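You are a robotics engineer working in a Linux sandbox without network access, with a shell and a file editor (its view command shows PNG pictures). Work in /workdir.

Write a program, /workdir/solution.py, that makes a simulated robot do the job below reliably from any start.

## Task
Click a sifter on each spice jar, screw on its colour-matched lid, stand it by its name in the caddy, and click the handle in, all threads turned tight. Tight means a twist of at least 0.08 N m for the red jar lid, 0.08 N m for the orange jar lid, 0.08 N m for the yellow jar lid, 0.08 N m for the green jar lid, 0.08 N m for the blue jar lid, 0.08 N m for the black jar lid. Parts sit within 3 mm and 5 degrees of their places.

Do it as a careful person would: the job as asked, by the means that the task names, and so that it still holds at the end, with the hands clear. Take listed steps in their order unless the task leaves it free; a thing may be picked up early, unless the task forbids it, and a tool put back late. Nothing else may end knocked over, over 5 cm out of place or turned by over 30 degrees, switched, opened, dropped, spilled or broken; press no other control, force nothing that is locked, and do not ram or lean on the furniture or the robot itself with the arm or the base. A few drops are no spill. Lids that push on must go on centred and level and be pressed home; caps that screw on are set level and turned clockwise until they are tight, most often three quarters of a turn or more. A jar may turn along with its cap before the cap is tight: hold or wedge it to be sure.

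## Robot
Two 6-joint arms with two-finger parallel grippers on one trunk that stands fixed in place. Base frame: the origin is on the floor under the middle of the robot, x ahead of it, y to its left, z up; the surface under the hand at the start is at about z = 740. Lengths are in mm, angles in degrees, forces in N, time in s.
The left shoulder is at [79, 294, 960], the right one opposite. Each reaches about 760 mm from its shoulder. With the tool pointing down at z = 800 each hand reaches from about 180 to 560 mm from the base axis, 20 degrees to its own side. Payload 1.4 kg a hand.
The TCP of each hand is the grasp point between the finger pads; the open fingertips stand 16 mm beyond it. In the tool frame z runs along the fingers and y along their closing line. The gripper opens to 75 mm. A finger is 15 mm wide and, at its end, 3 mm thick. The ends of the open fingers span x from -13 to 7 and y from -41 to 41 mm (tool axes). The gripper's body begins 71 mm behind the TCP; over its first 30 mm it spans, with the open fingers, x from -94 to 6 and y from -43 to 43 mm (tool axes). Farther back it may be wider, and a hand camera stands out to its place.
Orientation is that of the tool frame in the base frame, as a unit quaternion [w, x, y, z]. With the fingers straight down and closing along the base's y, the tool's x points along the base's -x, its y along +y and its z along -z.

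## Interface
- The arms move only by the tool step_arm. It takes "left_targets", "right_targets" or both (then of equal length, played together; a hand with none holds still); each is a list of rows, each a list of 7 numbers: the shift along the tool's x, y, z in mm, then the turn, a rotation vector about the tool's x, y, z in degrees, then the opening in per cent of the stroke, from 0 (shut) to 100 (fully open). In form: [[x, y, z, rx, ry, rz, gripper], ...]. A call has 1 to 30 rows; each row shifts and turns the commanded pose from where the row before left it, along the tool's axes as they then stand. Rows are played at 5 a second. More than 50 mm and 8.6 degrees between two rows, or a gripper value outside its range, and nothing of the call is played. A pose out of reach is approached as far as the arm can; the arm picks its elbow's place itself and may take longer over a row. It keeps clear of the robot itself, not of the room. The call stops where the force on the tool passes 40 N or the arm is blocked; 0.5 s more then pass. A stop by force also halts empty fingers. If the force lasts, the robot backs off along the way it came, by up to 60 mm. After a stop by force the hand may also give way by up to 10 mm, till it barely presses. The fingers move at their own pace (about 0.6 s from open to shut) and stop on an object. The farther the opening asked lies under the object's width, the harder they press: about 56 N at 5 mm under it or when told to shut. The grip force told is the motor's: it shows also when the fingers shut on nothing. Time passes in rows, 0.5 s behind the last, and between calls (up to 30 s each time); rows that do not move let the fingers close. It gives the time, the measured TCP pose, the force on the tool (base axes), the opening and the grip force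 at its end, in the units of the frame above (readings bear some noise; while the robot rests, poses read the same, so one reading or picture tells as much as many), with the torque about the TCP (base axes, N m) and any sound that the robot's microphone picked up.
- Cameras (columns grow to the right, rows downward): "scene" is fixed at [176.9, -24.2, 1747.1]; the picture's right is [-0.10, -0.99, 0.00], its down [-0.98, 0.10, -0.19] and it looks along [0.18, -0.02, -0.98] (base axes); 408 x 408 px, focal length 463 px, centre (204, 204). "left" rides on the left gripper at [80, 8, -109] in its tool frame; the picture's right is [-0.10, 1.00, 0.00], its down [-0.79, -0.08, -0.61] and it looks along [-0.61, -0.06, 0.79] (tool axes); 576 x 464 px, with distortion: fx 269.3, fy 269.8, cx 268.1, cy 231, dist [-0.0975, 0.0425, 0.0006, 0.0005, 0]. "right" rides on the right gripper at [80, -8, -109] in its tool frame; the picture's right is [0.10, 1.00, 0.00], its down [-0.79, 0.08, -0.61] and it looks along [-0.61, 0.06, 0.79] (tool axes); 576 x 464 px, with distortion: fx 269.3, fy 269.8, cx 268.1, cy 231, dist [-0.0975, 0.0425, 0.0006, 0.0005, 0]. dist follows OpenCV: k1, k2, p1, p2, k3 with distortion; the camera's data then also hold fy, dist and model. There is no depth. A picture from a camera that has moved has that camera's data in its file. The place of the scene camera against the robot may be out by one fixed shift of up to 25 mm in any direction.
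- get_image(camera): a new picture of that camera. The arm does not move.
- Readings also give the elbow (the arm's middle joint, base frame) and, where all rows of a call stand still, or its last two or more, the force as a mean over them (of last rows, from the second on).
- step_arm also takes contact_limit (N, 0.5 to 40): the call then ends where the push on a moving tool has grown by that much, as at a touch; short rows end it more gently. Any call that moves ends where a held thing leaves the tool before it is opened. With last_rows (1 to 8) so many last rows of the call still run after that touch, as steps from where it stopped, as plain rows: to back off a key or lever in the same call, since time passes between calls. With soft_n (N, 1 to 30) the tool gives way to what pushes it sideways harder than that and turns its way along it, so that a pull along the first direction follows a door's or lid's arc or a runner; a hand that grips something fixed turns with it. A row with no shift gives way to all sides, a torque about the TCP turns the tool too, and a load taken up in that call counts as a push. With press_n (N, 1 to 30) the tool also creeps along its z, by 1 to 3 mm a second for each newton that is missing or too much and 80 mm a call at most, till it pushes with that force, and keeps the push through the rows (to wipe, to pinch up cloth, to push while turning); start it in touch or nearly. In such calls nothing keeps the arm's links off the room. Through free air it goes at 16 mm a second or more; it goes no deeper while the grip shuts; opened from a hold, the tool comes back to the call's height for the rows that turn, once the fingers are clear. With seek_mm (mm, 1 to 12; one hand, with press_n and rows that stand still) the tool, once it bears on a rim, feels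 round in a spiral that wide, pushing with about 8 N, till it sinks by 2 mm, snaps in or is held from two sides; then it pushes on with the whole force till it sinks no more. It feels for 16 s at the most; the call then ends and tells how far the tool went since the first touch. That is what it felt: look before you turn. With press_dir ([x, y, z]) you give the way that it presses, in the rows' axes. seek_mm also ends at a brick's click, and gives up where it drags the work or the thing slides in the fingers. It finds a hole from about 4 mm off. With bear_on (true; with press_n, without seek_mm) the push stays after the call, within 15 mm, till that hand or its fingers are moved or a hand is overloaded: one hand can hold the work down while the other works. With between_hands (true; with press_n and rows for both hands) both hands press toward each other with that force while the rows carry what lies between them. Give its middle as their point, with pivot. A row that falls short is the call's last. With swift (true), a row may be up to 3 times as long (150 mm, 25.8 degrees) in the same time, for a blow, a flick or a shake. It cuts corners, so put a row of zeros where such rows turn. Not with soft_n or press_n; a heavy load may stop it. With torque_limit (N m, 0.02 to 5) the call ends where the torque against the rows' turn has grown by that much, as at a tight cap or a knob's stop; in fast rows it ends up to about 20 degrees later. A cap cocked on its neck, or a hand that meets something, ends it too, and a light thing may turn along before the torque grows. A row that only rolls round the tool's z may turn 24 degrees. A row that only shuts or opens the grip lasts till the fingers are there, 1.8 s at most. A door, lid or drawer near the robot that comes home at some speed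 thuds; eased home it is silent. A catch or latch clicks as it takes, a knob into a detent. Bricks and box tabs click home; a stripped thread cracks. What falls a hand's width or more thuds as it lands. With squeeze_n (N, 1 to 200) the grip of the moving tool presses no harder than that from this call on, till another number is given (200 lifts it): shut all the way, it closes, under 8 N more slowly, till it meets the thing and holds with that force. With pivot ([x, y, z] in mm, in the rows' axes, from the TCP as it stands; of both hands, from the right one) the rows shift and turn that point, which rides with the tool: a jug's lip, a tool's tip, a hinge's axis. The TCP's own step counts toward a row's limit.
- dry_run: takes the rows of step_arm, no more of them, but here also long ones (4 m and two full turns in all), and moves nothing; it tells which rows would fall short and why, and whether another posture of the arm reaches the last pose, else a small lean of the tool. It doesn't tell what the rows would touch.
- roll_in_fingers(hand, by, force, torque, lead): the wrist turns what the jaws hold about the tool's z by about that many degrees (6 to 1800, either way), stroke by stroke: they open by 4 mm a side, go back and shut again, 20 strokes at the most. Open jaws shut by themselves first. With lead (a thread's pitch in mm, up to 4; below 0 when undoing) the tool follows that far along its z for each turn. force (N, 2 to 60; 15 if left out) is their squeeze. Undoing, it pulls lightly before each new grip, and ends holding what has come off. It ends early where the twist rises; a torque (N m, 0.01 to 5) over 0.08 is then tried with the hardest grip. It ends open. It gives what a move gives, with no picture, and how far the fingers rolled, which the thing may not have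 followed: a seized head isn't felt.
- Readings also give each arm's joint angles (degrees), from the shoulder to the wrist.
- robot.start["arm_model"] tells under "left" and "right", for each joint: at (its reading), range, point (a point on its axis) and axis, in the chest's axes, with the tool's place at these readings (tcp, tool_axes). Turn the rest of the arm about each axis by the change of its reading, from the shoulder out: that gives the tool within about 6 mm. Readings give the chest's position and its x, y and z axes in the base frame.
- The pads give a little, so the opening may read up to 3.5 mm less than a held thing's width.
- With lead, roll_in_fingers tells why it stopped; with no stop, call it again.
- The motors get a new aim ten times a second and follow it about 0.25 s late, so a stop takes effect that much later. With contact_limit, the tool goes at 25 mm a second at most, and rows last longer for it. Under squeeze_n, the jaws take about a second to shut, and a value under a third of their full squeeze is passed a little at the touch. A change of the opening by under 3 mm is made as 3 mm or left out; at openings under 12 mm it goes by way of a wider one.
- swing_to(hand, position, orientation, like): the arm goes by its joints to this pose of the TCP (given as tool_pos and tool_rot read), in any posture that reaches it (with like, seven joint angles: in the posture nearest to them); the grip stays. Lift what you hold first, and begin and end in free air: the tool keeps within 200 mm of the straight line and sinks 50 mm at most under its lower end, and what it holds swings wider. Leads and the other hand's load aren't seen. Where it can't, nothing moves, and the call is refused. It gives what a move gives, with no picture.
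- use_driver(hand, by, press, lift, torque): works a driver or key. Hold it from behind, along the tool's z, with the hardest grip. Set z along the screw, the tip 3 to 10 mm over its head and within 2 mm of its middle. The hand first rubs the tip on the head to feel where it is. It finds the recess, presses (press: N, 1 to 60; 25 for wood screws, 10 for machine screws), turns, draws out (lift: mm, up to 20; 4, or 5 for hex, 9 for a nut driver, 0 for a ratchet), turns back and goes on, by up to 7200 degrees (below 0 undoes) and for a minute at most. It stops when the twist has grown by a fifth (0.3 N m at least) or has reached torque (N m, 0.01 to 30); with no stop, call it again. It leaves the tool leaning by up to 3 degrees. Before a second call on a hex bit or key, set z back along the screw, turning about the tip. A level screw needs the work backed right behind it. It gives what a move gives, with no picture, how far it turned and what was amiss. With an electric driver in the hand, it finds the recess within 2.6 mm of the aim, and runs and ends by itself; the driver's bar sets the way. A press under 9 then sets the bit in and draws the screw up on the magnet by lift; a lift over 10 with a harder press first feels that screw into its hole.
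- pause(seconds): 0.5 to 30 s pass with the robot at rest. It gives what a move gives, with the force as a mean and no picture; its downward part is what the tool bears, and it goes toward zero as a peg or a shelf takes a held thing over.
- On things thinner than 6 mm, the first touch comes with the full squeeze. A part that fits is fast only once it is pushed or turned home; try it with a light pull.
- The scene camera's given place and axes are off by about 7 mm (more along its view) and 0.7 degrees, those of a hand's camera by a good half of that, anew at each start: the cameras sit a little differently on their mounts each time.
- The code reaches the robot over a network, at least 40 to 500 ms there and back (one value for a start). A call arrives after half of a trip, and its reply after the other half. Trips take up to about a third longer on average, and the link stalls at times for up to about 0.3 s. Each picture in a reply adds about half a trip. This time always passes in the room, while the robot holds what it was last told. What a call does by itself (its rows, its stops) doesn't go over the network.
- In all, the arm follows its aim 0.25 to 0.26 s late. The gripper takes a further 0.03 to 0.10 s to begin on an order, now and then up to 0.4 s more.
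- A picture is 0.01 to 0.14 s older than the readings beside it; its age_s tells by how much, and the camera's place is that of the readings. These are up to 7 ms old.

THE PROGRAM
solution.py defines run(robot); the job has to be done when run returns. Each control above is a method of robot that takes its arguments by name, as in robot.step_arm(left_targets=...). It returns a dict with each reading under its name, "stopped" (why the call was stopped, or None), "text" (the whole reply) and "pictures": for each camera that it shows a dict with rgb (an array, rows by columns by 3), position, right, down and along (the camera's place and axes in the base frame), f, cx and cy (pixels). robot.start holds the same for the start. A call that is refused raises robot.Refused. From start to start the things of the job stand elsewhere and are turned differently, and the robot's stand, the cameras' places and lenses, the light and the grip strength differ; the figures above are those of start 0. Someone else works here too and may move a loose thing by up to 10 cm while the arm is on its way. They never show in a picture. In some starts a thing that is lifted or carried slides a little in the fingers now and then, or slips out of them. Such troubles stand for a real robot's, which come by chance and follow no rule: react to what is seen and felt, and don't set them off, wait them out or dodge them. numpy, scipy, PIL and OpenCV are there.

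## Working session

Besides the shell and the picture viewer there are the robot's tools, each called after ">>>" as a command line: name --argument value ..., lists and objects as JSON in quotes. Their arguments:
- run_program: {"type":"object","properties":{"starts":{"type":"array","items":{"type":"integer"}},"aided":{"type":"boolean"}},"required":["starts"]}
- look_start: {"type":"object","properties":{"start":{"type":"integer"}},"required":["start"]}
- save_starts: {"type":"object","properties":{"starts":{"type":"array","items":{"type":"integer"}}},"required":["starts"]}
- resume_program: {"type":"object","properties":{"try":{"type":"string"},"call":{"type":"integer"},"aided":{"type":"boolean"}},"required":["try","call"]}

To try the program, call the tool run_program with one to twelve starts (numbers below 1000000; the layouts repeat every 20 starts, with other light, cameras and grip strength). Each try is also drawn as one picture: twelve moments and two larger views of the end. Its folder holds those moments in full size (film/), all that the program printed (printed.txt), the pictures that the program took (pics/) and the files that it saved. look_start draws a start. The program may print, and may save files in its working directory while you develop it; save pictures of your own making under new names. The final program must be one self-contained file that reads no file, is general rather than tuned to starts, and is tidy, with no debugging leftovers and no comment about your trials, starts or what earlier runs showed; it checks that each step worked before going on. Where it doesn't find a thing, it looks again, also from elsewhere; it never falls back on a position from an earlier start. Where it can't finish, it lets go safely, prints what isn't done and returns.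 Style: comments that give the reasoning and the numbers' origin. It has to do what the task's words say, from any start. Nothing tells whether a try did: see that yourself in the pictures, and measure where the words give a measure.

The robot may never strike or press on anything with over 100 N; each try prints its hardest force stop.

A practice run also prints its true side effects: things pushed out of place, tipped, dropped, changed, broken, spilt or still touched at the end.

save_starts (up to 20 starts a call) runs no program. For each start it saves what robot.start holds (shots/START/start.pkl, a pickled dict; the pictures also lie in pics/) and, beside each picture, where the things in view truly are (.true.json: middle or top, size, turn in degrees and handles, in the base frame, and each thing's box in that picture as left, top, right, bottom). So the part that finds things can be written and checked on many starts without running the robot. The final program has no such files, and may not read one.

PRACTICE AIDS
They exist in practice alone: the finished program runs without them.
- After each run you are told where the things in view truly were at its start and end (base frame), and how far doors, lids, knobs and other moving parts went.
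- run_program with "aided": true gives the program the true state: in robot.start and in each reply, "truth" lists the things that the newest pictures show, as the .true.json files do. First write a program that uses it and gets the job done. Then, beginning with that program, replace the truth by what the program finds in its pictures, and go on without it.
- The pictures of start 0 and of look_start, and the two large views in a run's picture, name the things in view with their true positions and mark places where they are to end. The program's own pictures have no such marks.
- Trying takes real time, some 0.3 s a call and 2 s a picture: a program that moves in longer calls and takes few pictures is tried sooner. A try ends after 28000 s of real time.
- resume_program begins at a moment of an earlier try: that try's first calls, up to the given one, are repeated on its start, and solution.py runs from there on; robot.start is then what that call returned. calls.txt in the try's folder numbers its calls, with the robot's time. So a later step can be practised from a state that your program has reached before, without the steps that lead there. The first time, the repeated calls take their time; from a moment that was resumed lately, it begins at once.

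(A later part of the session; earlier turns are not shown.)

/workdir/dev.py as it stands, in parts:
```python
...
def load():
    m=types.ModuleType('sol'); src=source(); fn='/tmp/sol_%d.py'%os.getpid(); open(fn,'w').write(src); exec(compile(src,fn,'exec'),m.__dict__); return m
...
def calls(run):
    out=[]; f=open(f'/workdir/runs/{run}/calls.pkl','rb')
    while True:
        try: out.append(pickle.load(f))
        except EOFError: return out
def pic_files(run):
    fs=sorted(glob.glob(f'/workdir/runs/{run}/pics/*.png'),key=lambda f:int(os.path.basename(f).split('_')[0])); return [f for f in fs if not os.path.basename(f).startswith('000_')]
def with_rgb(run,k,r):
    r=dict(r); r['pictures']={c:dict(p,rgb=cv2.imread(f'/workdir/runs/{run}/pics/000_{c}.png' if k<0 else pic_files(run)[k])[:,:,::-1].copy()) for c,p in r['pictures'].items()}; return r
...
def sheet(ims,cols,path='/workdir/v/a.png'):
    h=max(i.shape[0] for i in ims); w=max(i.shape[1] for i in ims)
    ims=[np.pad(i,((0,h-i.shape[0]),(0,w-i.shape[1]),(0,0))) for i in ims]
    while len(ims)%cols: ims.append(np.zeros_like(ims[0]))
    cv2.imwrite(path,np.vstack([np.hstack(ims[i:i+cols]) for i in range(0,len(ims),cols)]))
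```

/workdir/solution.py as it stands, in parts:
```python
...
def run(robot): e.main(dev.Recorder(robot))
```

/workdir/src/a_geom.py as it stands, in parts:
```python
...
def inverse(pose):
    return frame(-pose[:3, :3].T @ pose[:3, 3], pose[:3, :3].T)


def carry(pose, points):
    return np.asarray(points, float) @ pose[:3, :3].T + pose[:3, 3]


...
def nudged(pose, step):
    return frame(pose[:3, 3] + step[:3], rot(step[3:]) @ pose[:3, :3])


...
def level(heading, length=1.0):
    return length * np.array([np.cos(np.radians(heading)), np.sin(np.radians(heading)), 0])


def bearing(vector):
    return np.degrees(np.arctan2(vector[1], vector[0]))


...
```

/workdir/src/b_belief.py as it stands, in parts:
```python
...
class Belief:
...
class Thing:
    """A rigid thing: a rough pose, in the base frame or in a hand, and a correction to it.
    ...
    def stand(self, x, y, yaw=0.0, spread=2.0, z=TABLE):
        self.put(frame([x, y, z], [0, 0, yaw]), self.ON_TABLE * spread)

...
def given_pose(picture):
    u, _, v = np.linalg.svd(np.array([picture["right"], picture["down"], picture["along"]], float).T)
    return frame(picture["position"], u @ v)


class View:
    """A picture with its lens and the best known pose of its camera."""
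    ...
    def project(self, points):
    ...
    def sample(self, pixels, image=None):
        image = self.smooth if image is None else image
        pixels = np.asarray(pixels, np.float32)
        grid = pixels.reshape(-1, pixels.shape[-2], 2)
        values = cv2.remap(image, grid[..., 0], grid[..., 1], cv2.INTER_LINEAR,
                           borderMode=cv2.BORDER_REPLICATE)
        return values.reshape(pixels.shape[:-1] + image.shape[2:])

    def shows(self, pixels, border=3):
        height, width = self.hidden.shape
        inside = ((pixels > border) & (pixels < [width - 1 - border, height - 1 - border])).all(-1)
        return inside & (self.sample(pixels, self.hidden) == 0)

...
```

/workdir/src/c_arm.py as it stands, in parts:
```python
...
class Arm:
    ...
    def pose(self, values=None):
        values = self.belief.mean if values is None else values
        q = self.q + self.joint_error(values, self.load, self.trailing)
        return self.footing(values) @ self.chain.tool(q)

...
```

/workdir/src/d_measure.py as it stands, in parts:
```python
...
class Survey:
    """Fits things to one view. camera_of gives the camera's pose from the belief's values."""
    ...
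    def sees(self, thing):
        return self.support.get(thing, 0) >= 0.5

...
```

```bash
cd /workdir && cat e3.py e4.py && ls runs/012_start3 runs/012_start3/pics && python3 -c "
import dev,cv2
ims=[]
for s in (3,5,7,8):
    f=dev.pic_files(f'012_start{s}')
    ims.append(cv2.resize(cv2.imread(f[0]),None,fx=2,fy=2,interpolation=cv2.INTER_CUBIC))
dev.sheet(ims,2)
"
```

```text
from exp import *
def main(robot):
    x=X(robot); main.x=x
    x.park(x.L); a=x.R; x.calibrate(a)
    sf=x.near('sifter',(283,-103)); jar=x.get('jar','yellow')[0]; lid=x.get('lid','yellow')[0]
    x.pick(a,sf,17.5,20,squeeze_n=30)
    G=lambda h: x.goal(a,sf,jar.at+UP*(80+h))
    a.slide(G(30)); x.look(a)
    a.slide(G(4),mm=6); x.look(a); x.log('err',x.err(a,G(4)))
    a.slide(G(-7),mm=1.5,learn=False); x.say(a,'down',sf,jar); x.log('err',x.err(a,G(-7)))
    P=G(-7.5); pt=sf.local()[:3,3]
    for n in (5,12,18,24):
        a.bear([P]*3,[n]*3,pt,rest=3); x.say(a,'press %d'%n,sf,jar); x.log('err',x.err(a,P))
        if 'snap' in a.reply['text']: break
    a.bear([P]*4,[15,8,3,0],pt); x.say(a,'eased',sf,jar)
    x.drop(a,sf); sf.rough=None; jar.top='sifter'; x.say(a,'open',sf,jar); a.slide(raised(a.pose(),50)); x.look(a); x.say(a,'end',sf,jar)
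    x.pick(a,lid,20,58,width=66,roll=-85,up=105,squeeze_n=40)
    hd=bearing(jar.at-a.chain.foot)
    def G(h,roll):
        g=pointing([0,0,0],hd,0,roll); z=(g@lid.local())[:3,2]; g=frame(turn=rot(np.degrees(np.cross(z,UP))))@g
        return shifted(g,jar.at+UP*h-(g@lid.local())[:3,3])
    x.swing(a,G(115,-100)); x.look(a); x.log('inhand',twist(lid.rough,lid.local()))
    a.slide(G(86,-100),mm=6); x.look(a); x.log('err',x.err(a,G(86,-100)))
    for h in (76,70,66,62):
        a.slide(G(h,-100),mm=1.5,learn=False); x.say(a,'down %d'%h,lid,jar); x.log('err',x.err(a,G(h,-100)))
        if x.err(a,G(h,-100))[2]>2: break
    x.look(a)
    pt=lid.local()[:3,3]; h=lid.at[2]-740
    a.bear([G(h,-100)]*2,[4,8],pt,rest=2); x.say(a,'press',lid,jar)
    for stroke in range(3):
        for r in range(-100,100,25):
            h=lid.at[2]-740
            a.bear([G(h,r+k) for k in (6,12,18,25)],[8 if stroke==0 else 18]*4,pt,rest=2); x.say(a,'turn %d'%(r+25),lid,jar)
        x.look(a); h=lid.at[2]-740
        a.bear([G(h,100)]*3,[8,3,0],pt); a.grip(62); x.say(a,'open',lid,jar)
        if stroke==2: break
        a.follow([G(h,r) for r in range(92,-101,-8)]); a.settle(G(h,-100),.8,2); a.grip(0); x.say(a,'regrip',lid,jar)
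    x.drop(a,lid,62); lid.rough=None; jar.top='lid'; a.slide(raised(a.pose(),50)); x.look(a); x.say(a,'end',lid,jar)
from exp import *
def main(robot):
    x=X(robot); main.x=x; x.park(x.L); a=x.R; rng=np.random.default_rng(1); a.learn_friction=lambda *k:None; D=[]
    for i in range(10):
        r=rng.uniform(260,600); hd=rng.uniform(-10,50); pit=np.interp(r,[400,600],[0,42])
        g=pointing(a.chain.foot*[1,1,0]+[r*np.cos(np.radians(hd)),r*np.sin(np.radians(hd)),905],hd,pit,0)
        x.swing(a,raised(g,40)); rec={}
        def note(k): rec[k]=(a.chain.solve(a.aim),a.q.copy())
        note('swing'); a.slide(raised(g,8),mm=8); note('down8'); a.play_aims([],rest=3); note('rest'); a.slide(g,mm=2); note('down2'); a.play_aims([],rest=3); note('rest2')
        q=a.angles_for(shifted(g,rng.normal(0,1.5,3)))
        A=np.array([.3,.8,.7,.6,.6,.6])*[1,1,1,-1,1,1]
        a.play_aims([a.chain.tool(q+A*k*(-1)**n) for n,k in enumerate(np.repeat(np.linspace(2.4,.6,10),1))]+[a.chain.tool(q)]); note('dither1')
        q=a.angles_for(shifted(g,rng.normal(0,1.5,3)))
        a.play_aims([a.chain.tool(q+A*k*(-1)**(n//2)) for n,k in enumerate(np.linspace(1.8,.5,16))]+[a.chain.tool(q)]); note('dither2')
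        D.append(rec)
    pickle.dump(D,open('D.pkl','wb'))
runs/012_start3:
calls.pkl
calls.txt
film
film.png
pics
printed.txt
solution.py

runs/012_start3/pics:
000_left.json
000_left.png
000_right.json
000_right.png
000_scene.json
000_scene.png
004_scene.json
004_scene.png
006_right.json
006_right.png
009_right.json
009_right.png
011_right.json
011_right.png
014_right.json
014_right.png
```

View /workdir/v/a.png

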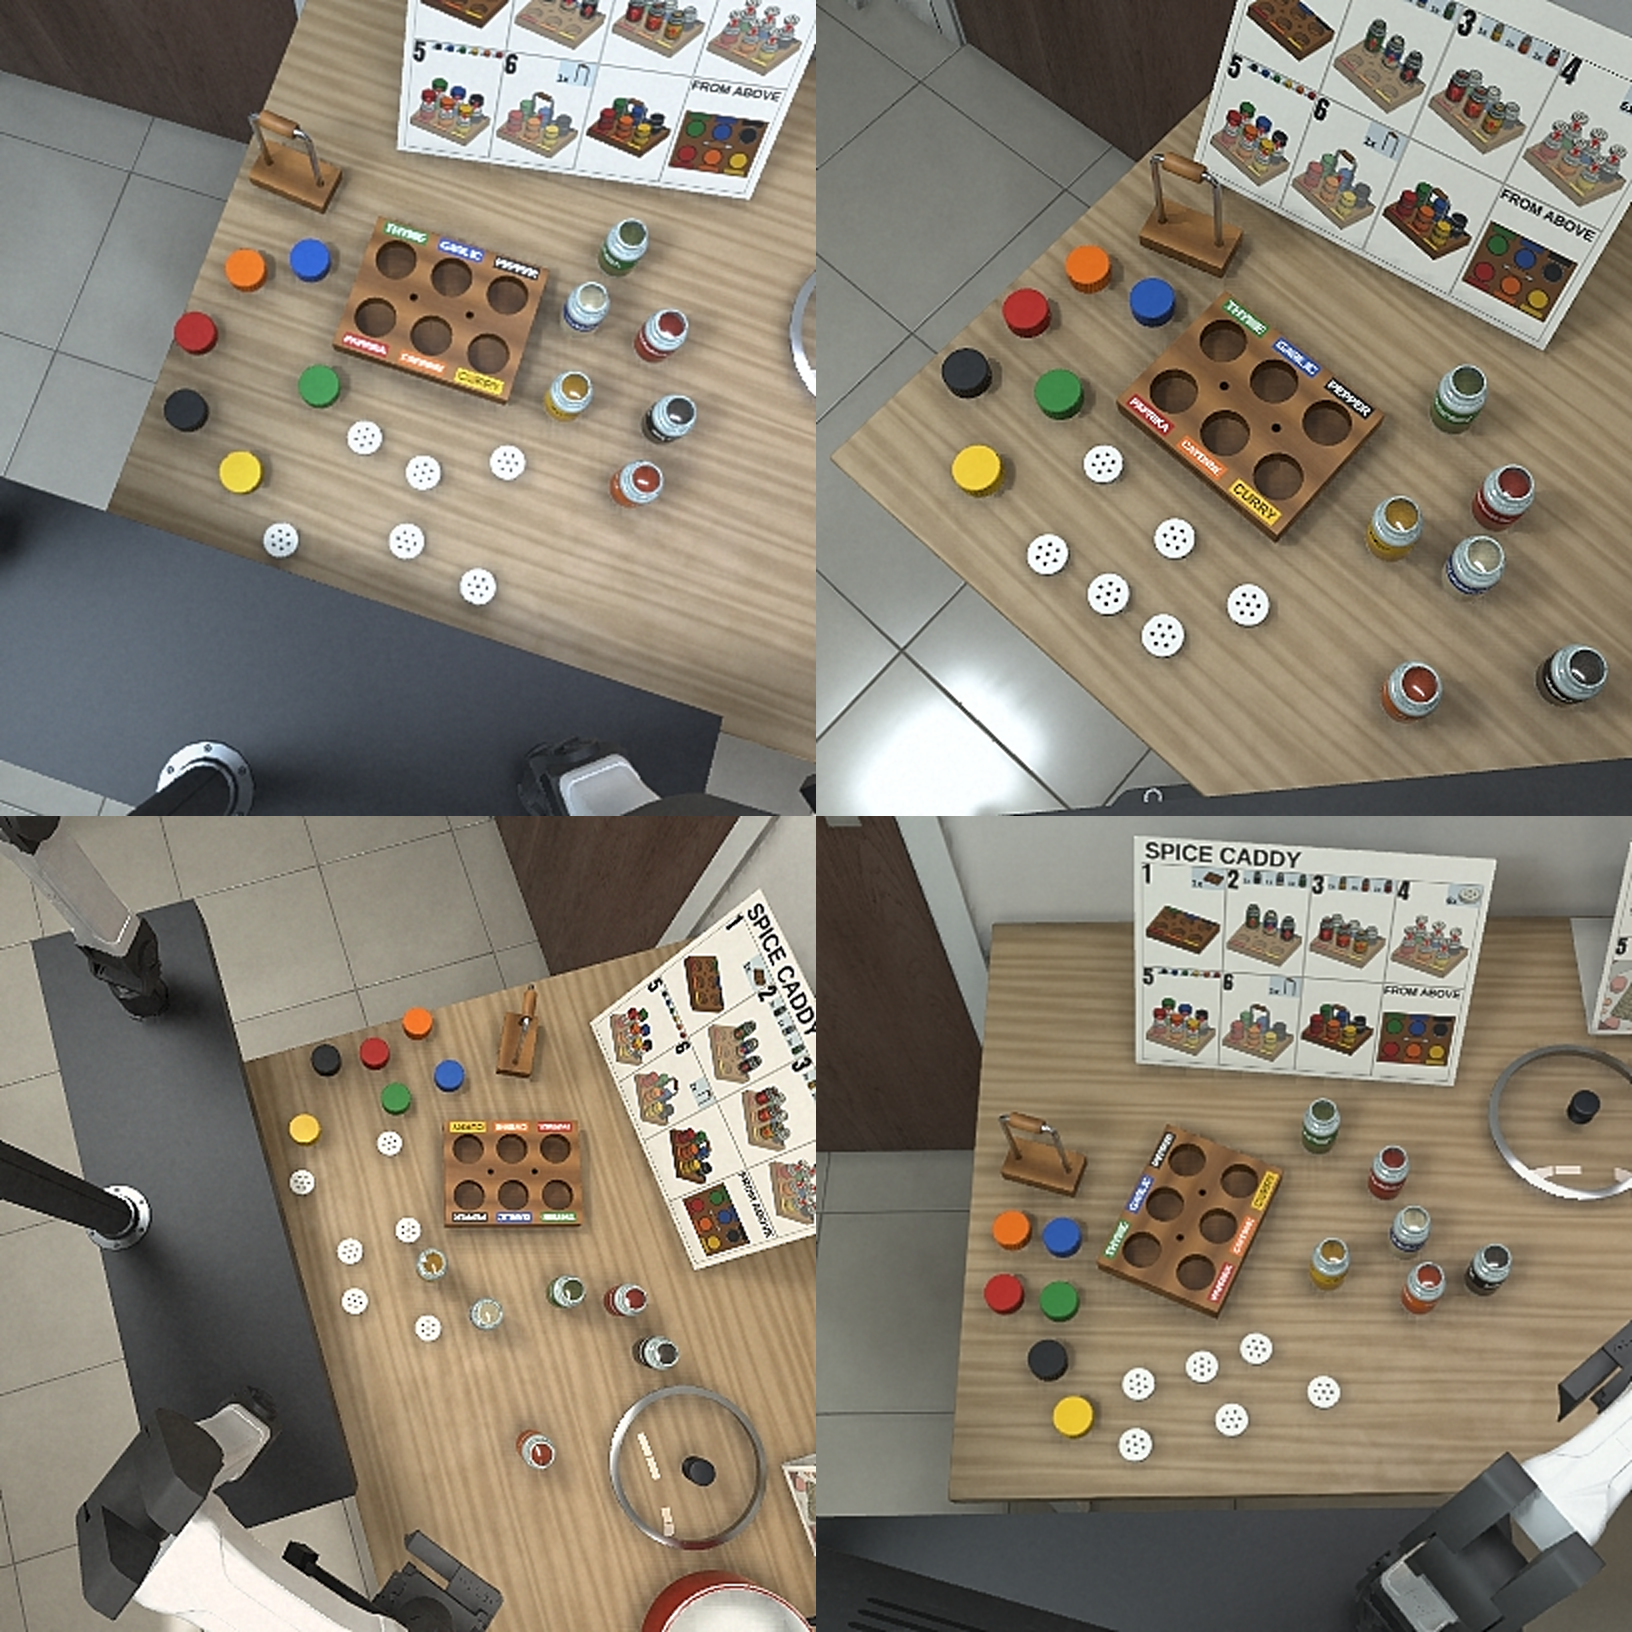

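```bash
cd /workdir && python3 -c "
import dev,cv2
ims=[]
for s in (3,5,13):
    f=dev.pic_files(f'012_start{s}')
    ims+= [cv2.imread(x) for x in f[1:]]
dev.sheet(ims,4)
import pickle
for s in range(20):
    st=pickle.load(open(f'shots/{s}/start.pkl','rb')); p=st['pictures']['scene']; print(s,p['position'],p['along'],p['f'],p['rgb'].shape, st['left_tool_pos'], st['right_tool_pos'])
"
```

```text
0 [ 176.9  -24.2 1747.1] [ 0.18 -0.02 -0.98] 462.6 (408, 408, 3) [348.6, 185.1, 964.9] [255.6, -92.7, 1011.1]
1 [ 211.3 -323.  1704. ] [ 0.18  0.37 -0.91] 360.2 (408, 408, 3) [333.0, 211.1, 963.9] [293.7, -414.1, 961.6]
2 [ 285.2  -77.1 1738.7] [ 0.12  0.16 -0.98] 346.6 (408, 408, 3) [275.4, 189.2, 1024.8] [268.4, -53.3, 963.2]
3 [ 174.4 -128.5 1771.2] [ 0.2   0.06 -0.98] 457.3 (408, 408, 3) [308.5, 126.9, 964.9] [308.2, -127.0, 1001.1]
4 [ 321.2 -147.2 1793.5] [ 0.17  0.09 -0.98] 403.2 (408, 408, 3) [313.3, 122.9, 964.7] [345.1, -191.3, 962.7]
5 [ 131.2  -58.6 1710.8] [ 0.39 -0.03 -0.92] 528.9 (408, 408, 3) [305.9, 130.4, 1011.0] [328.5, -218.4, 984.5]
6 [  96.8 -203.5 1743.6] [ 0.26  0.26 -0.93] 385.9 (408, 408, 3) [292.5, 165.2, 1013.0] [281.1, -434.4, 1003.6]
7 [ 283.3 -249.1 1763.8] [ 0.05  0.16 -0.99] 336.7 (408, 408, 3) [295.5, 155.0, 994.8] [300.8, -137.4, 996.3]
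8 [  -6.6 -133.8 2051.3] [ 0.38 -0.   -0.92] 560.5 (408, 408, 3) [319.4, 103.1, 964.9] [294.5, -156.6, 985.8]
9 [ 256.5 -140.  1743.1] [ 0.16  0.21 -0.97] 369.6 (408, 408, 3) [338.9, 254.1, 963.1] [297.0, -413.5, 997.7]
10 [ 271.1 -224.3 1765.2] [ 0.11  0.14 -0.98] 337.6 (408, 408, 3) [313.4, 110.7, 985.5] [303.0, -138.2, 984.0]
11 [ 238.3 -138.4 1738.7] [ 0.09  0.17 -0.98] 338.7 (408, 408, 3) [320.7, 233.6, 991.0] [267.2, -45.3, 964.8]
12 [ 313.2   -6.  1730.8] [ 0.12 -0.01 -0.99] 346.6 (408, 408, 3) [246.6, 112.2, 1020.6] [311.3, -116.8, 991.3]
13 [ 337.1 -366.3 1720.4] [ 0.12  0.38 -0.92] 373.1 (408, 408, 3) [302.5, 144.1, 963.7] [280.0, -436.0, 958.9]
14 [ 212.1 -178.6 1703.9] [ 0.24  0.25 -0.94] 397.7 (408, 408, 3) [339.2, 201.3, 963.3] [290.2, -418.5, 964.2]
15 [ 249.3 -164.6 1759.6] [ 0.11  0.17 -0.98] 354.5 (408, 408, 3) [309.5, 242.1, 963.0] [288.1, -422.8, 958.7]
16 [ 190.9 -178.9 1728.5] [ 0.11  0.21 -0.97] 381.9 (408, 408, 3) [297.9, 260.9, 963.2] [306.7, -381.7, 983.2]
17 [ 218.2 -252.2 1732.1] [ 0.16  0.25 -0.96] 343.8 (408, 408, 3) [321.7, 229.2, 964.3] [284.7, -429.2, 961.3]
18 [ 274.4  -95.  1775.9] [ 0.14  0.17 -0.98] 401.5 (408, 408, 3) [333.5, 214.1, 958.3] [289.0, -417.0, 960.7]
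19 [ 238.  -380.1 1746.4] [ 0.18  0.31 -0.93] 354.2 (408, 408, 3) [301.7, 141.1, 963.1] [264.8, -460.7, 983.0]
```

View /workdir/v/a.png

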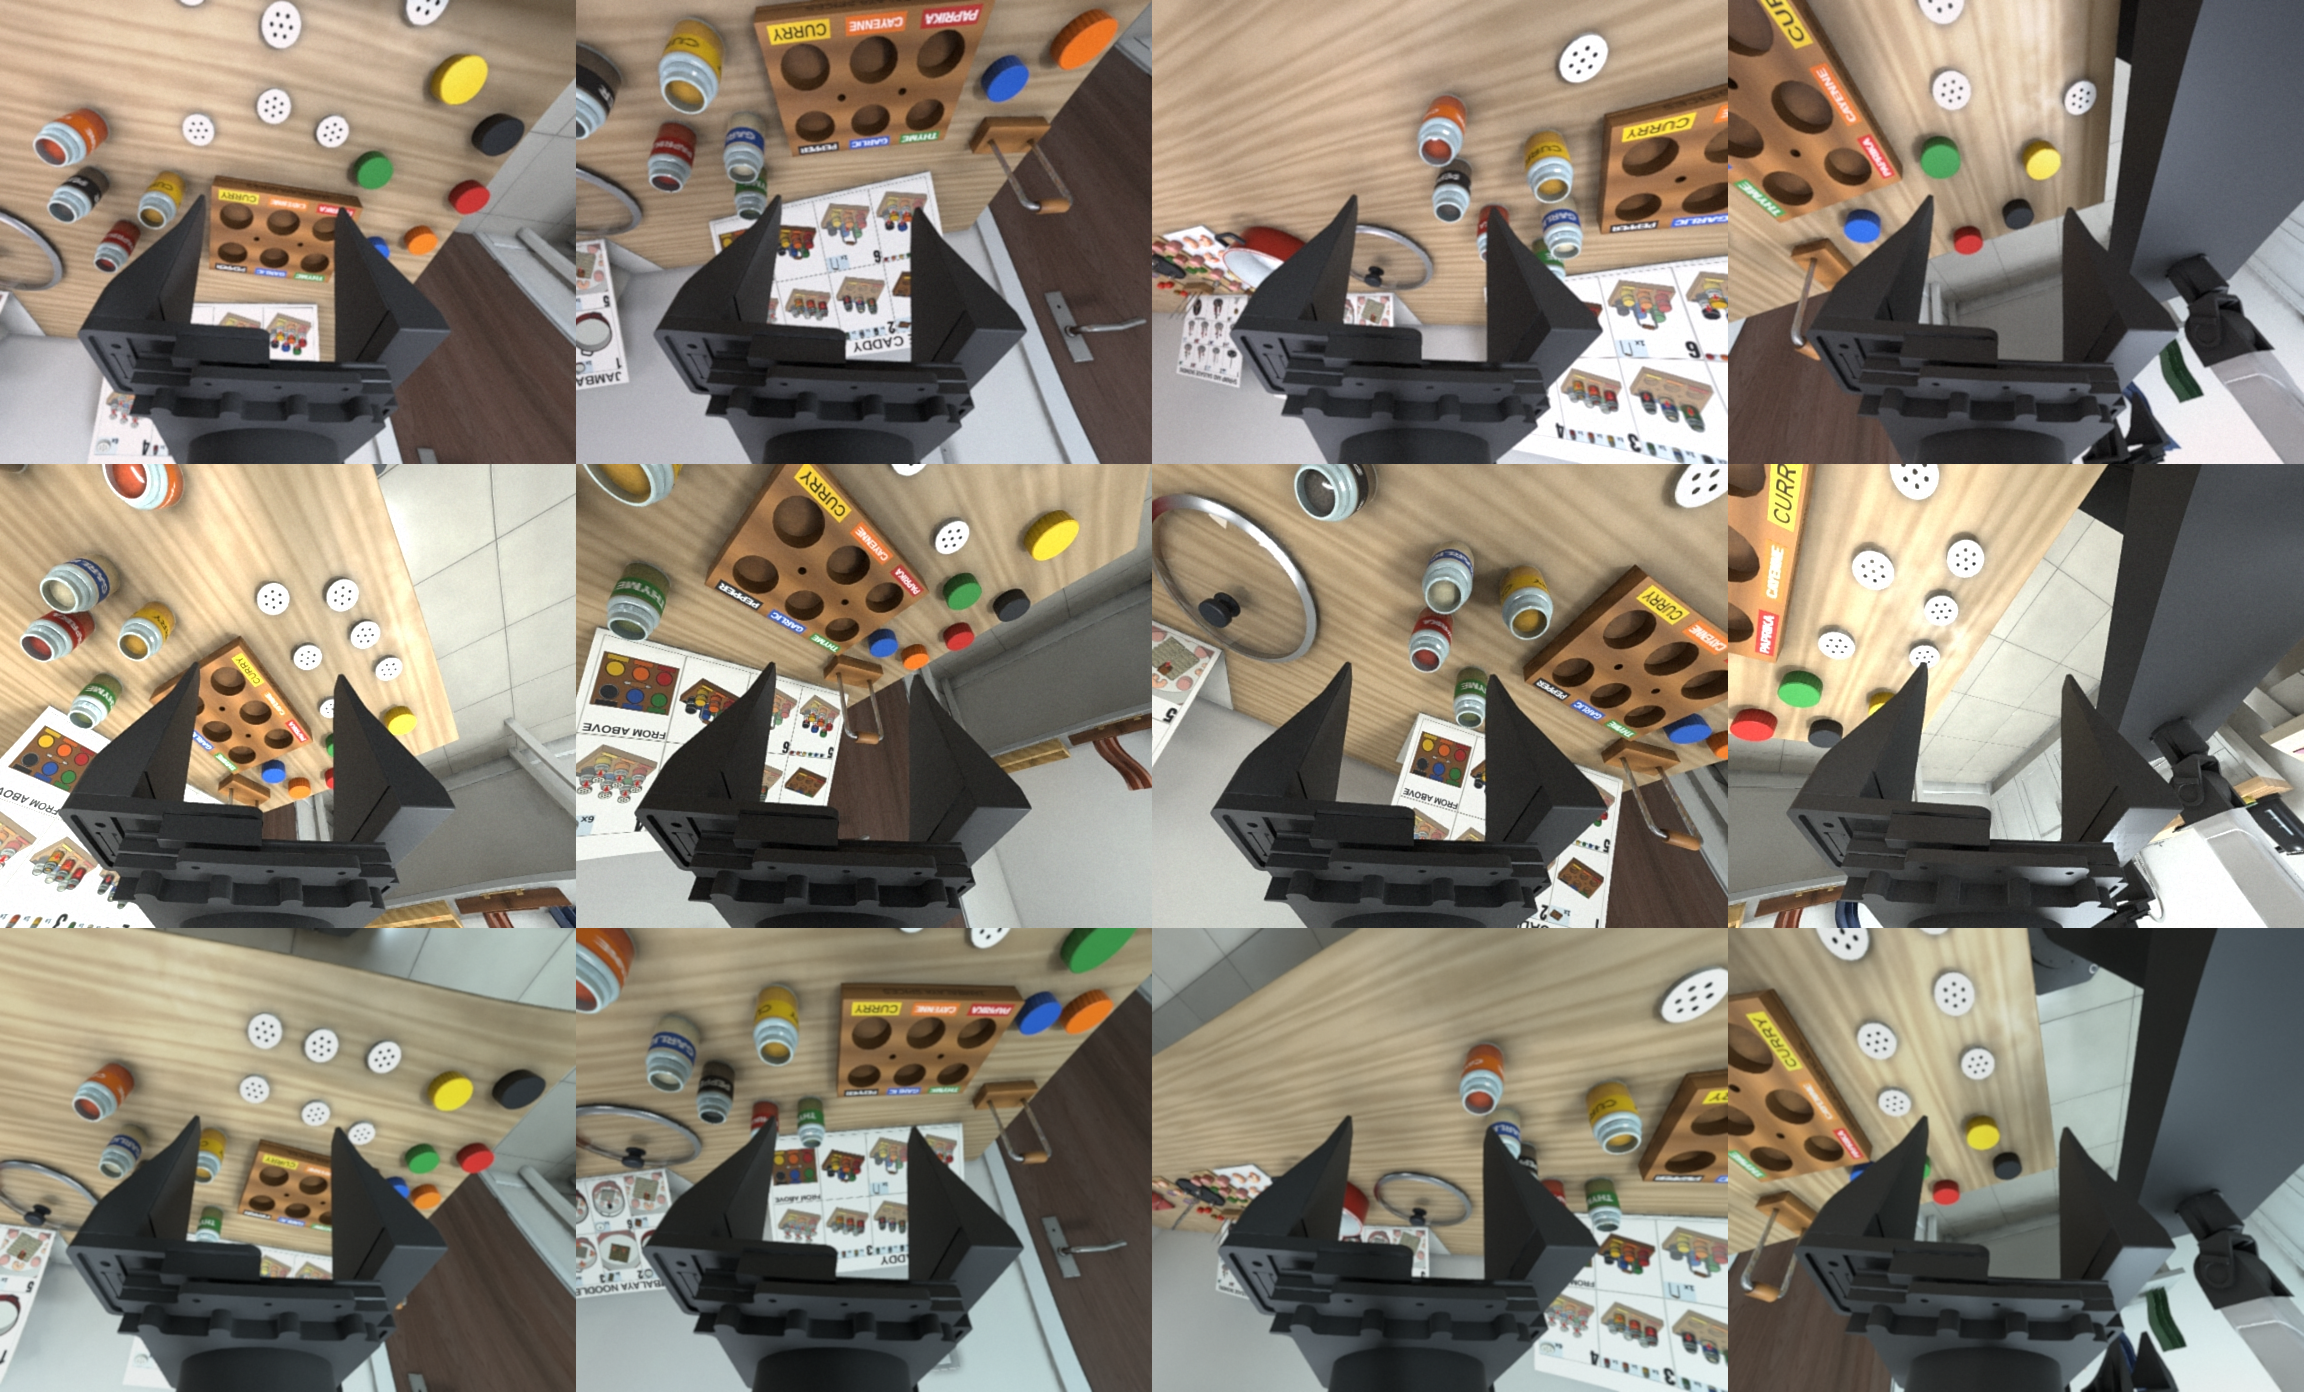

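```bash
cd /workdir && cat > col.py <<'EOF'
from dev import *
S=load(); globals().update({k:v for k,v in S.__dict__.items() if not k.startswith('__')})
COL=dict(paprika='red',cayenne='orange',curry='yellow',thyme='green',garlic='blue',pepper='black')
from collections import defaultdict
D=defaultdict(list)
def ring(r,z,n=8,c=(0,0)): a=np.arange(n)*2*np.pi/n; return np.c_[c[0]+r*np.cos(a),c[1]+r*np.sin(a),np.full(n,z)]
def one(p,truth,tag):
    b=Belief(); idx=b.add([9,9,14,.6,.6,.6]); cam=lambda v: nudged(given_pose(p),v[idx]); things=[]
    for t in truth:
        n=t['name'].split(); k=n[-1]; th=Thing(b,k,COL.get(n[0]) if k=='jar' else n[0] if k=='lid' else None)
        th.stand(*t['centre'][:2],t['yaw'] if k=='caddy' else 0,0.4); things.append(th)
    v=View(p,cam(b.mean)); sv=Survey(b,v,cam,idx,things).run()
    g=np.stack(np.meshgrid(np.arange(250,650,10),np.arange(-350,250,10),[740]),-1).reshape(-1,3); px=v.project(g); tab=np.median(v.sample(px)[v.shows(px)],0)
    print(tag,b.mean[idx],tab,np.array(list(sv.support.values())).round(1))
    def add(name,th,pts):
        px=v.project(carry(th.pose(),pts)); D[name].append(np.median(np.log((v.sample(px)+12)/(tab+12)),0))
    for th in things:
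        if not sv.sees(th): continue
        e=carry(inverse(th.pose()),v.eye); a=bearing(e)
        if th.kind=='lid': add('lid '+th.colour,th,ring(12,22))
        if th.kind=='sifter': add('sifter',th,ring(15,9))
        if th.kind=='jar':
            add('mouth '+th.colour,th,ring(6,80)); add('glass',th,ring(17,76))
            if np.hypot(*e[:2])/e[2]>.25: add('side '+th.colour,th,[level(a+d,22.5)+UP*z for d in (-30,0,30) for z in (31,50)])
        if th.kind=='caddy':
            for c,(x,y) in WELLS.items():
                add('label '+c,th,[[x+dx,np.sign(y)*69+dy,30] for dx in (-23,-10,0,10,23) for dy in (-5,5)]); add('well',th,ring(12,30,c=(x,y)))
            add('caddy',th,[[x,y,30] for x in (-95,-66,0,66,95) for y in (0,)])
if __name__=='__main__':
    for s in (3,5,7,8,13,14,15,16):
        r=f'012_start{s}'; c=calls(r); k=[x for x in c if x[0]=='get_image'][0]; one(with_rgb(r,0,k[2])['pictures']['scene'],c[0][2]['truth'],s)
    for s in range(20):
        st=pickle.load(open(f'shots/{s}/start.pkl','rb')); tr=json.load(open(glob.glob(f'shots/{s}/pics/*scene.true.json')[0])); tr=tr['things'] if isinstance(tr,dict) else tr
        one(st['pictures']['scene'],tr,s)
    for k in sorted(D):
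        a=np.array(D[k]); f=np.c_[a[:,0]-a[:,1],a[:,2]-a[:,1],a.mean(1)]; print('%-14s'%k,len(a),np.median(f,0),1.48*np.median(abs(f-np.median(f,0)),0),f.min(0),f.max(0))
EOF
python3 col.py
```

```text
3 [ -1.93   1.86 -22.86   0.07   0.32   0.7 ] [160.86 145.18 123.67] [0.8 0.8 0.7 0.7 0.8 0.8 0.7 1.  1.  1.  1.  1.  0.8 1.  0.9 0.9]
5 [-11.82   3.52  -7.57   0.26   0.03   0.09] [147.22 133.22 106.96] [0.8 0.7 0.7 0.7 0.8 0.8 0.8 1.  1.  1.  0.9 1.  0.9 1.  1.  1. ]
7 [-3.82 -8.44 -8.67 -0.58 -0.24  0.45] [165.59 140.28 108.68] [0.8 0.8 0.8 0.6 0.8 0.8 0.7 0.9 1.  1.  0.9 0.9 0.8 0.9 1.  1. ]
8 [  0.2   -3.74 -14.02  -0.02  -0.11  -0.2 ] [140.15 121.65  96.66] [0.8 0.8 0.8 0.8 0.8 0.8 0.8 1.  1.  1.  1.  0.9 0.8 1.  1.  1. ]
13 [ 10.93   8.57 -26.82  -0.13  -0.39   0.44] [192.72 180.56 153.56] [0.8 0.8 0.6 0.8 0.8 0.6 0.8 1.  1.  1.  1.  1.  0.9 1.  1.  0.9]
14 [  9.81   1.88 -22.33   0.5    0.61  -0.51] [171.69 140.55 108.85] [0.8 0.8 0.7 0.7 0.8 0.8 0.8 1.  1.  1.  1.  1.  0.9 1.  1.  0.9]
15 [-1.97 -5.7   0.13 -0.34  0.05 -0.05] [154.38 134.25 106.87] [0.8 0.7 0.8 0.7 0.9 0.8 0.7 1.  1.  0.9 1.  1.  0.7 1.  1.  1. ]
16 [  2.85   0.99 -25.02  -0.24  -0.03  -0.37] [202.22 170.54 125.9 ] [0.8 0.8 0.8 0.8 0.8 0.7 0.8 1.  1.  1.  0.9 1.  0.9 1.  1.  1. ]
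0 [ -0.63  -6.49 -14.6   -0.56  -0.34   0.29] [129.66 109.05  83.77] [0.5 0.7 0.8 0.1 0.6 0.5 0.8 0.  1.  0.8 0.3 1.  0.8 0.4 0.9 1. ]
1 [  5.43   2.49 -26.19  -0.16  -0.44   0.1 ] [138.02 122.24  96.42] [0.8 0.8 0.8 0.8 0.8 0.8 0.8 1.  1.  0.9 1.  1.  0.9 1.  1.  1. ]
2 [ 1.1   6.94  1.32 -0.17  0.08 -0.03] [140.45 124.23  94.92] [0.8 0.7 0.6 0.8 0.8 0.7 0.8 0.  0.6 0.9 1.  1.  0.7 0.2 0.7 0.8]
3 [ -0.8    3.55 -22.34  -0.01   0.39   0.64] [123.32 112.17  97.54] [0.3 0.8 0.7 0.1 0.8 0.6 0.8 1.  0.4 0.8 0.3 1.  0.8 0.2 1.  1. ]
4 [ -1.04   1.17 -21.48   0.09  -0.04  -0.87] [126.18 114.35  88.86] [0.7 0.7 0.8 0.2 0.7 0.7 0.7 0.  0.1 1.  0.6 1.  0.7 0.7 1.  1. ]
5 [-10.23   1.29  -6.61   0.4    0.14   0.08] [113.18  99.01  77.07] [0.8 0.3 0.7 0.7 0.2 0.7 0.8 1.  1.  1.  0.9 1.  0.4 1.  1.  1. ]
6 [ 2.13 -8.83 -8.75 -0.62 -0.12  0.22] [165.5 140.7 109.1] [0.8 0.8 0.8 0.8 0.8 0.7 0.7 1.  0.9 1.  0.9 1.  0.9 1.  1.  1. ]
7 [-4.27 -7.97 -8.63 -0.6  -0.27  0.44] [145.15 121.79  93.72] [0.6 0.8 0.8 0.4 0.8 0.7 0.8 0.9 1.  1.  1.  0.9 0.8 0.2 0.9 0.2]
8 [ -2.55  -6.   -14.28   0.07  -0.23  -0.17] [116.34 100.93  79.77] [0.4 0.9 0.8 0.6 0.8 0.8 0.8 0.3 0.1 0.7 0.6 1.  0.7 0.6 1.  1. ]
9 [ -5.47   1.35 -16.03  -0.42   0.08   0.4 ] [152.8  145.24 125.5 ] [0.8 0.8 0.8 0.9 0.8 0.8 0.7 1.  1.  1.  1.  0.9 0.8 1.  1.  1. ]
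10 [  4.48   8.84 -31.27  -0.69   0.31  -0.25] [142.06 120.91  87.95] [0.6 0.7 0.8 0.6 0.8 0.7 0.8 0.  0.2 1.  0.9 1.  0.7 0.8 1.  0.2]
11 [  5.32   5.81 -23.78  -0.74   0.06  -0.23] [141.15 125.64  98.39] [0.5 0.8 0.7 0.8 0.8 0.8 0.7 1.  0.9 0.  0.8 1.  0.8 1.  1.  0.4]
12 [-14.4   -0.27 -14.97  -0.12   0.44  -0.15] [110.53  95.34  80.12] [0.5 0.7 0.5 0.  0.8 0.8 0.8 0.1 0.8 1.  0.8 1.  0.6 0.6 0.5 0.4]
13 [ 11.06   8.84 -26.79  -0.14  -0.38   0.43] [168.   157.96 133.73] [0.9 0.8 0.6 0.8 0.8 0.6 0.7 1.  1.  1.  0.9 1.  0.9 1.  1.  1. ]
14 [ 10.16   2.18 -22.26   0.48   0.63  -0.51] [164.23 135.19 104.51] [0.8 0.8 0.7 0.7 0.7 0.8 0.8 1.  0.6 1.  1.  1.  0.9 1.  1.  0.9]
15 [-2.79 -3.12 -0.07 -0.48  0.   -0.08] [137.76 120.64  95.86] [0.8 0.7 0.8 0.7 0.8 0.8 0.7 1.  0.9 1.  1.  1.  0.7 1.  1.  1. ]
16 [  1.53   1.43 -25.2   -0.26  -0.11  -0.37] [189.7  160.83 119.02] [0.8 0.8 0.8 0.8 0.8 0.7 0.8 1.  0.5 1.  0.8 1.  0.9 1.  1.  1. ]
17 [ 10.45   4.84 -20.67  -0.42  -0.42  -0.07] [159.27 140.85 106.68] [0.8 0.7 0.7 0.7 0.7 0.6 0.7 1.  1.  1.  1.  0.9 0.8 1.  1.  1. ]
18 [ 3.64  5.92 -7.37  0.29 -0.55 -0.5 ] [166.9  147.45 121.53] [0.8 0.8 0.8 0.8 0.7 0.7 0.7 1.  0.3 1.  0.2 1.  0.7 1.  0.9 1. ]
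19 [  0.77  -0.22 -22.02  -0.03   0.04   0.21] [149.04 127.1   95.97] [0.8 0.7 0.7 0.8 0.8 0.7 0.8 1.  1.  1.  1.  0.9 0.9 1.  1.  1. ]
caddy          26 [ 0.16 -0.12 -0.33] [0.01 0.03 0.07] [-0.14 -0.15 -0.54] [ 0.18  0.04 -0.14]
glass          159 [-0.15  0.17  0.23] [0.03 0.02 0.07] [-0.22  0.07  0.02] [-0.08  0.22  0.47]
label black    26 [-0.01  0.09 -0.17] [0.03 0.03 0.12] [-0.15  0.02 -0.57] [ 0.04  0.22 -0.03]
label blue     26 [-0.1   0.39 -0.02] [0.03 0.05 0.12] [-0.2   0.3  -0.19] [-0.02  0.58  0.19]
label green    26 [-0.18 -0.05 -0.03] [0.04 0.04 0.13] [-0.37 -0.14 -0.41] [-0.12  0.18  0.21]
label orange   26 [ 0.24 -0.08  0.02] [0.06 0.05 0.13] [-0.14 -0.23 -0.34] [0.36 0.22 0.21]
label red      26 [ 0.31  0.07 -0.17] [0.05 0.03 0.1 ] [-0.13  0.03 -0.37] [0.55 0.21 0.05]
label yellow   26 [ 0.04 -0.49  0.07] [0.04 0.07 0.11] [-0.16 -0.6  -0.47] [0.07 0.22 0.21]
lid green      28 [-0.75 -0.36 -0.37] [0.03 0.02 0.09] [-0.81 -0.4  -0.54] [-0.38 -0.09 -0.12]
lid orange     25 [ 0.51 -0.72 -0.18] [0.02 0.07 0.1 ] [-0.14 -0.82 -0.77] [0.56 0.1  0.01]
lid red        23 [ 0.93  0.14 -0.4 ] [0.05 0.01 0.16] [-0.06  0.1  -0.87] [ 1.    0.22 -0.13]
lid yellow     27 [ 0.04 -0.85  0.06] [0.02 0.12 0.13] [-0.15 -1.06 -0.5 ] [ 0.07 -0.04  0.19]
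mouth black    28 [-0.08  0.14 -0.56] [0.01 0.01 0.06] [-0.11  0.1  -0.72] [-0.05  0.17 -0.42]
mouth blue     27 [-0.08  0.04  0.16] [0.01 0.01 0.03] [-0.1  -0.02  0.04] [-0.07  0.07  0.23]
mouth green    27 [-0.17 -0.1  -0.47] [0.01 0.02 0.05] [-0.19 -0.15 -0.6 ] [-0.16 -0.06 -0.23]
mouth orange   27 [ 0.45 -0.02 -0.38] [0.05 0.03 0.08] [ 0.34 -0.07 -0.56] [ 0.52  0.06 -0.28]
mouth red      27 [ 0.5   0.09 -0.58] [0.03 0.02 0.04] [ 0.44  0.04 -0.66] [ 0.56  0.12 -0.42]
mouth yellow   23 [ 0.11 -0.44 -0.26] [0.01 0.08 0.05] [ 0.08 -0.55 -0.36] [ 0.13 -0.34 -0.13]
side black     27 [-0.07  0.07 -0.62] [0.03 0.04 0.12] [-0.11  0.01 -1.05] [-0.01  0.13 -0.33]
side blue      17 [-0.11  0.21 -0.25] [0.03 0.03 0.12] [-0.18  0.08 -0.6 ] [-0.05  0.3  -0.14]
side green     25 [-0.22 -0.05 -0.45] [0.05 0.05 0.17] [-0.31 -0.21 -0.75] [-0.17  0.03 -0.23]
side orange    9 [ 0.25 -0.09 -0.3 ] [0.05 0.11 0.06] [ 0.19 -0.25 -0.42] [ 0.36 -0.01 -0.11]
side red       27 [ 0.28  0.08 -0.5 ] [0.07 0.03 0.13] [ 0.09  0.01 -0.93] [ 0.46  0.11 -0.25]
side yellow    14 [ 0.03 -0.29 -0.34] [0.02 0.07 0.1 ] [-0.13 -0.55 -0.45] [0.08 0.19 0.68]
sifter         125 [-0.14  0.18  0.55] [0.03 0.02 0.13] [-0.17  0.12 -0.43] [-0.05  0.27  0.88]
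well           156 [ 0.1  -0.02 -0.67] [0.03 0.04 0.15] [-0.17 -0.12 -1.13] [ 0.17  0.22 -0.19]
```

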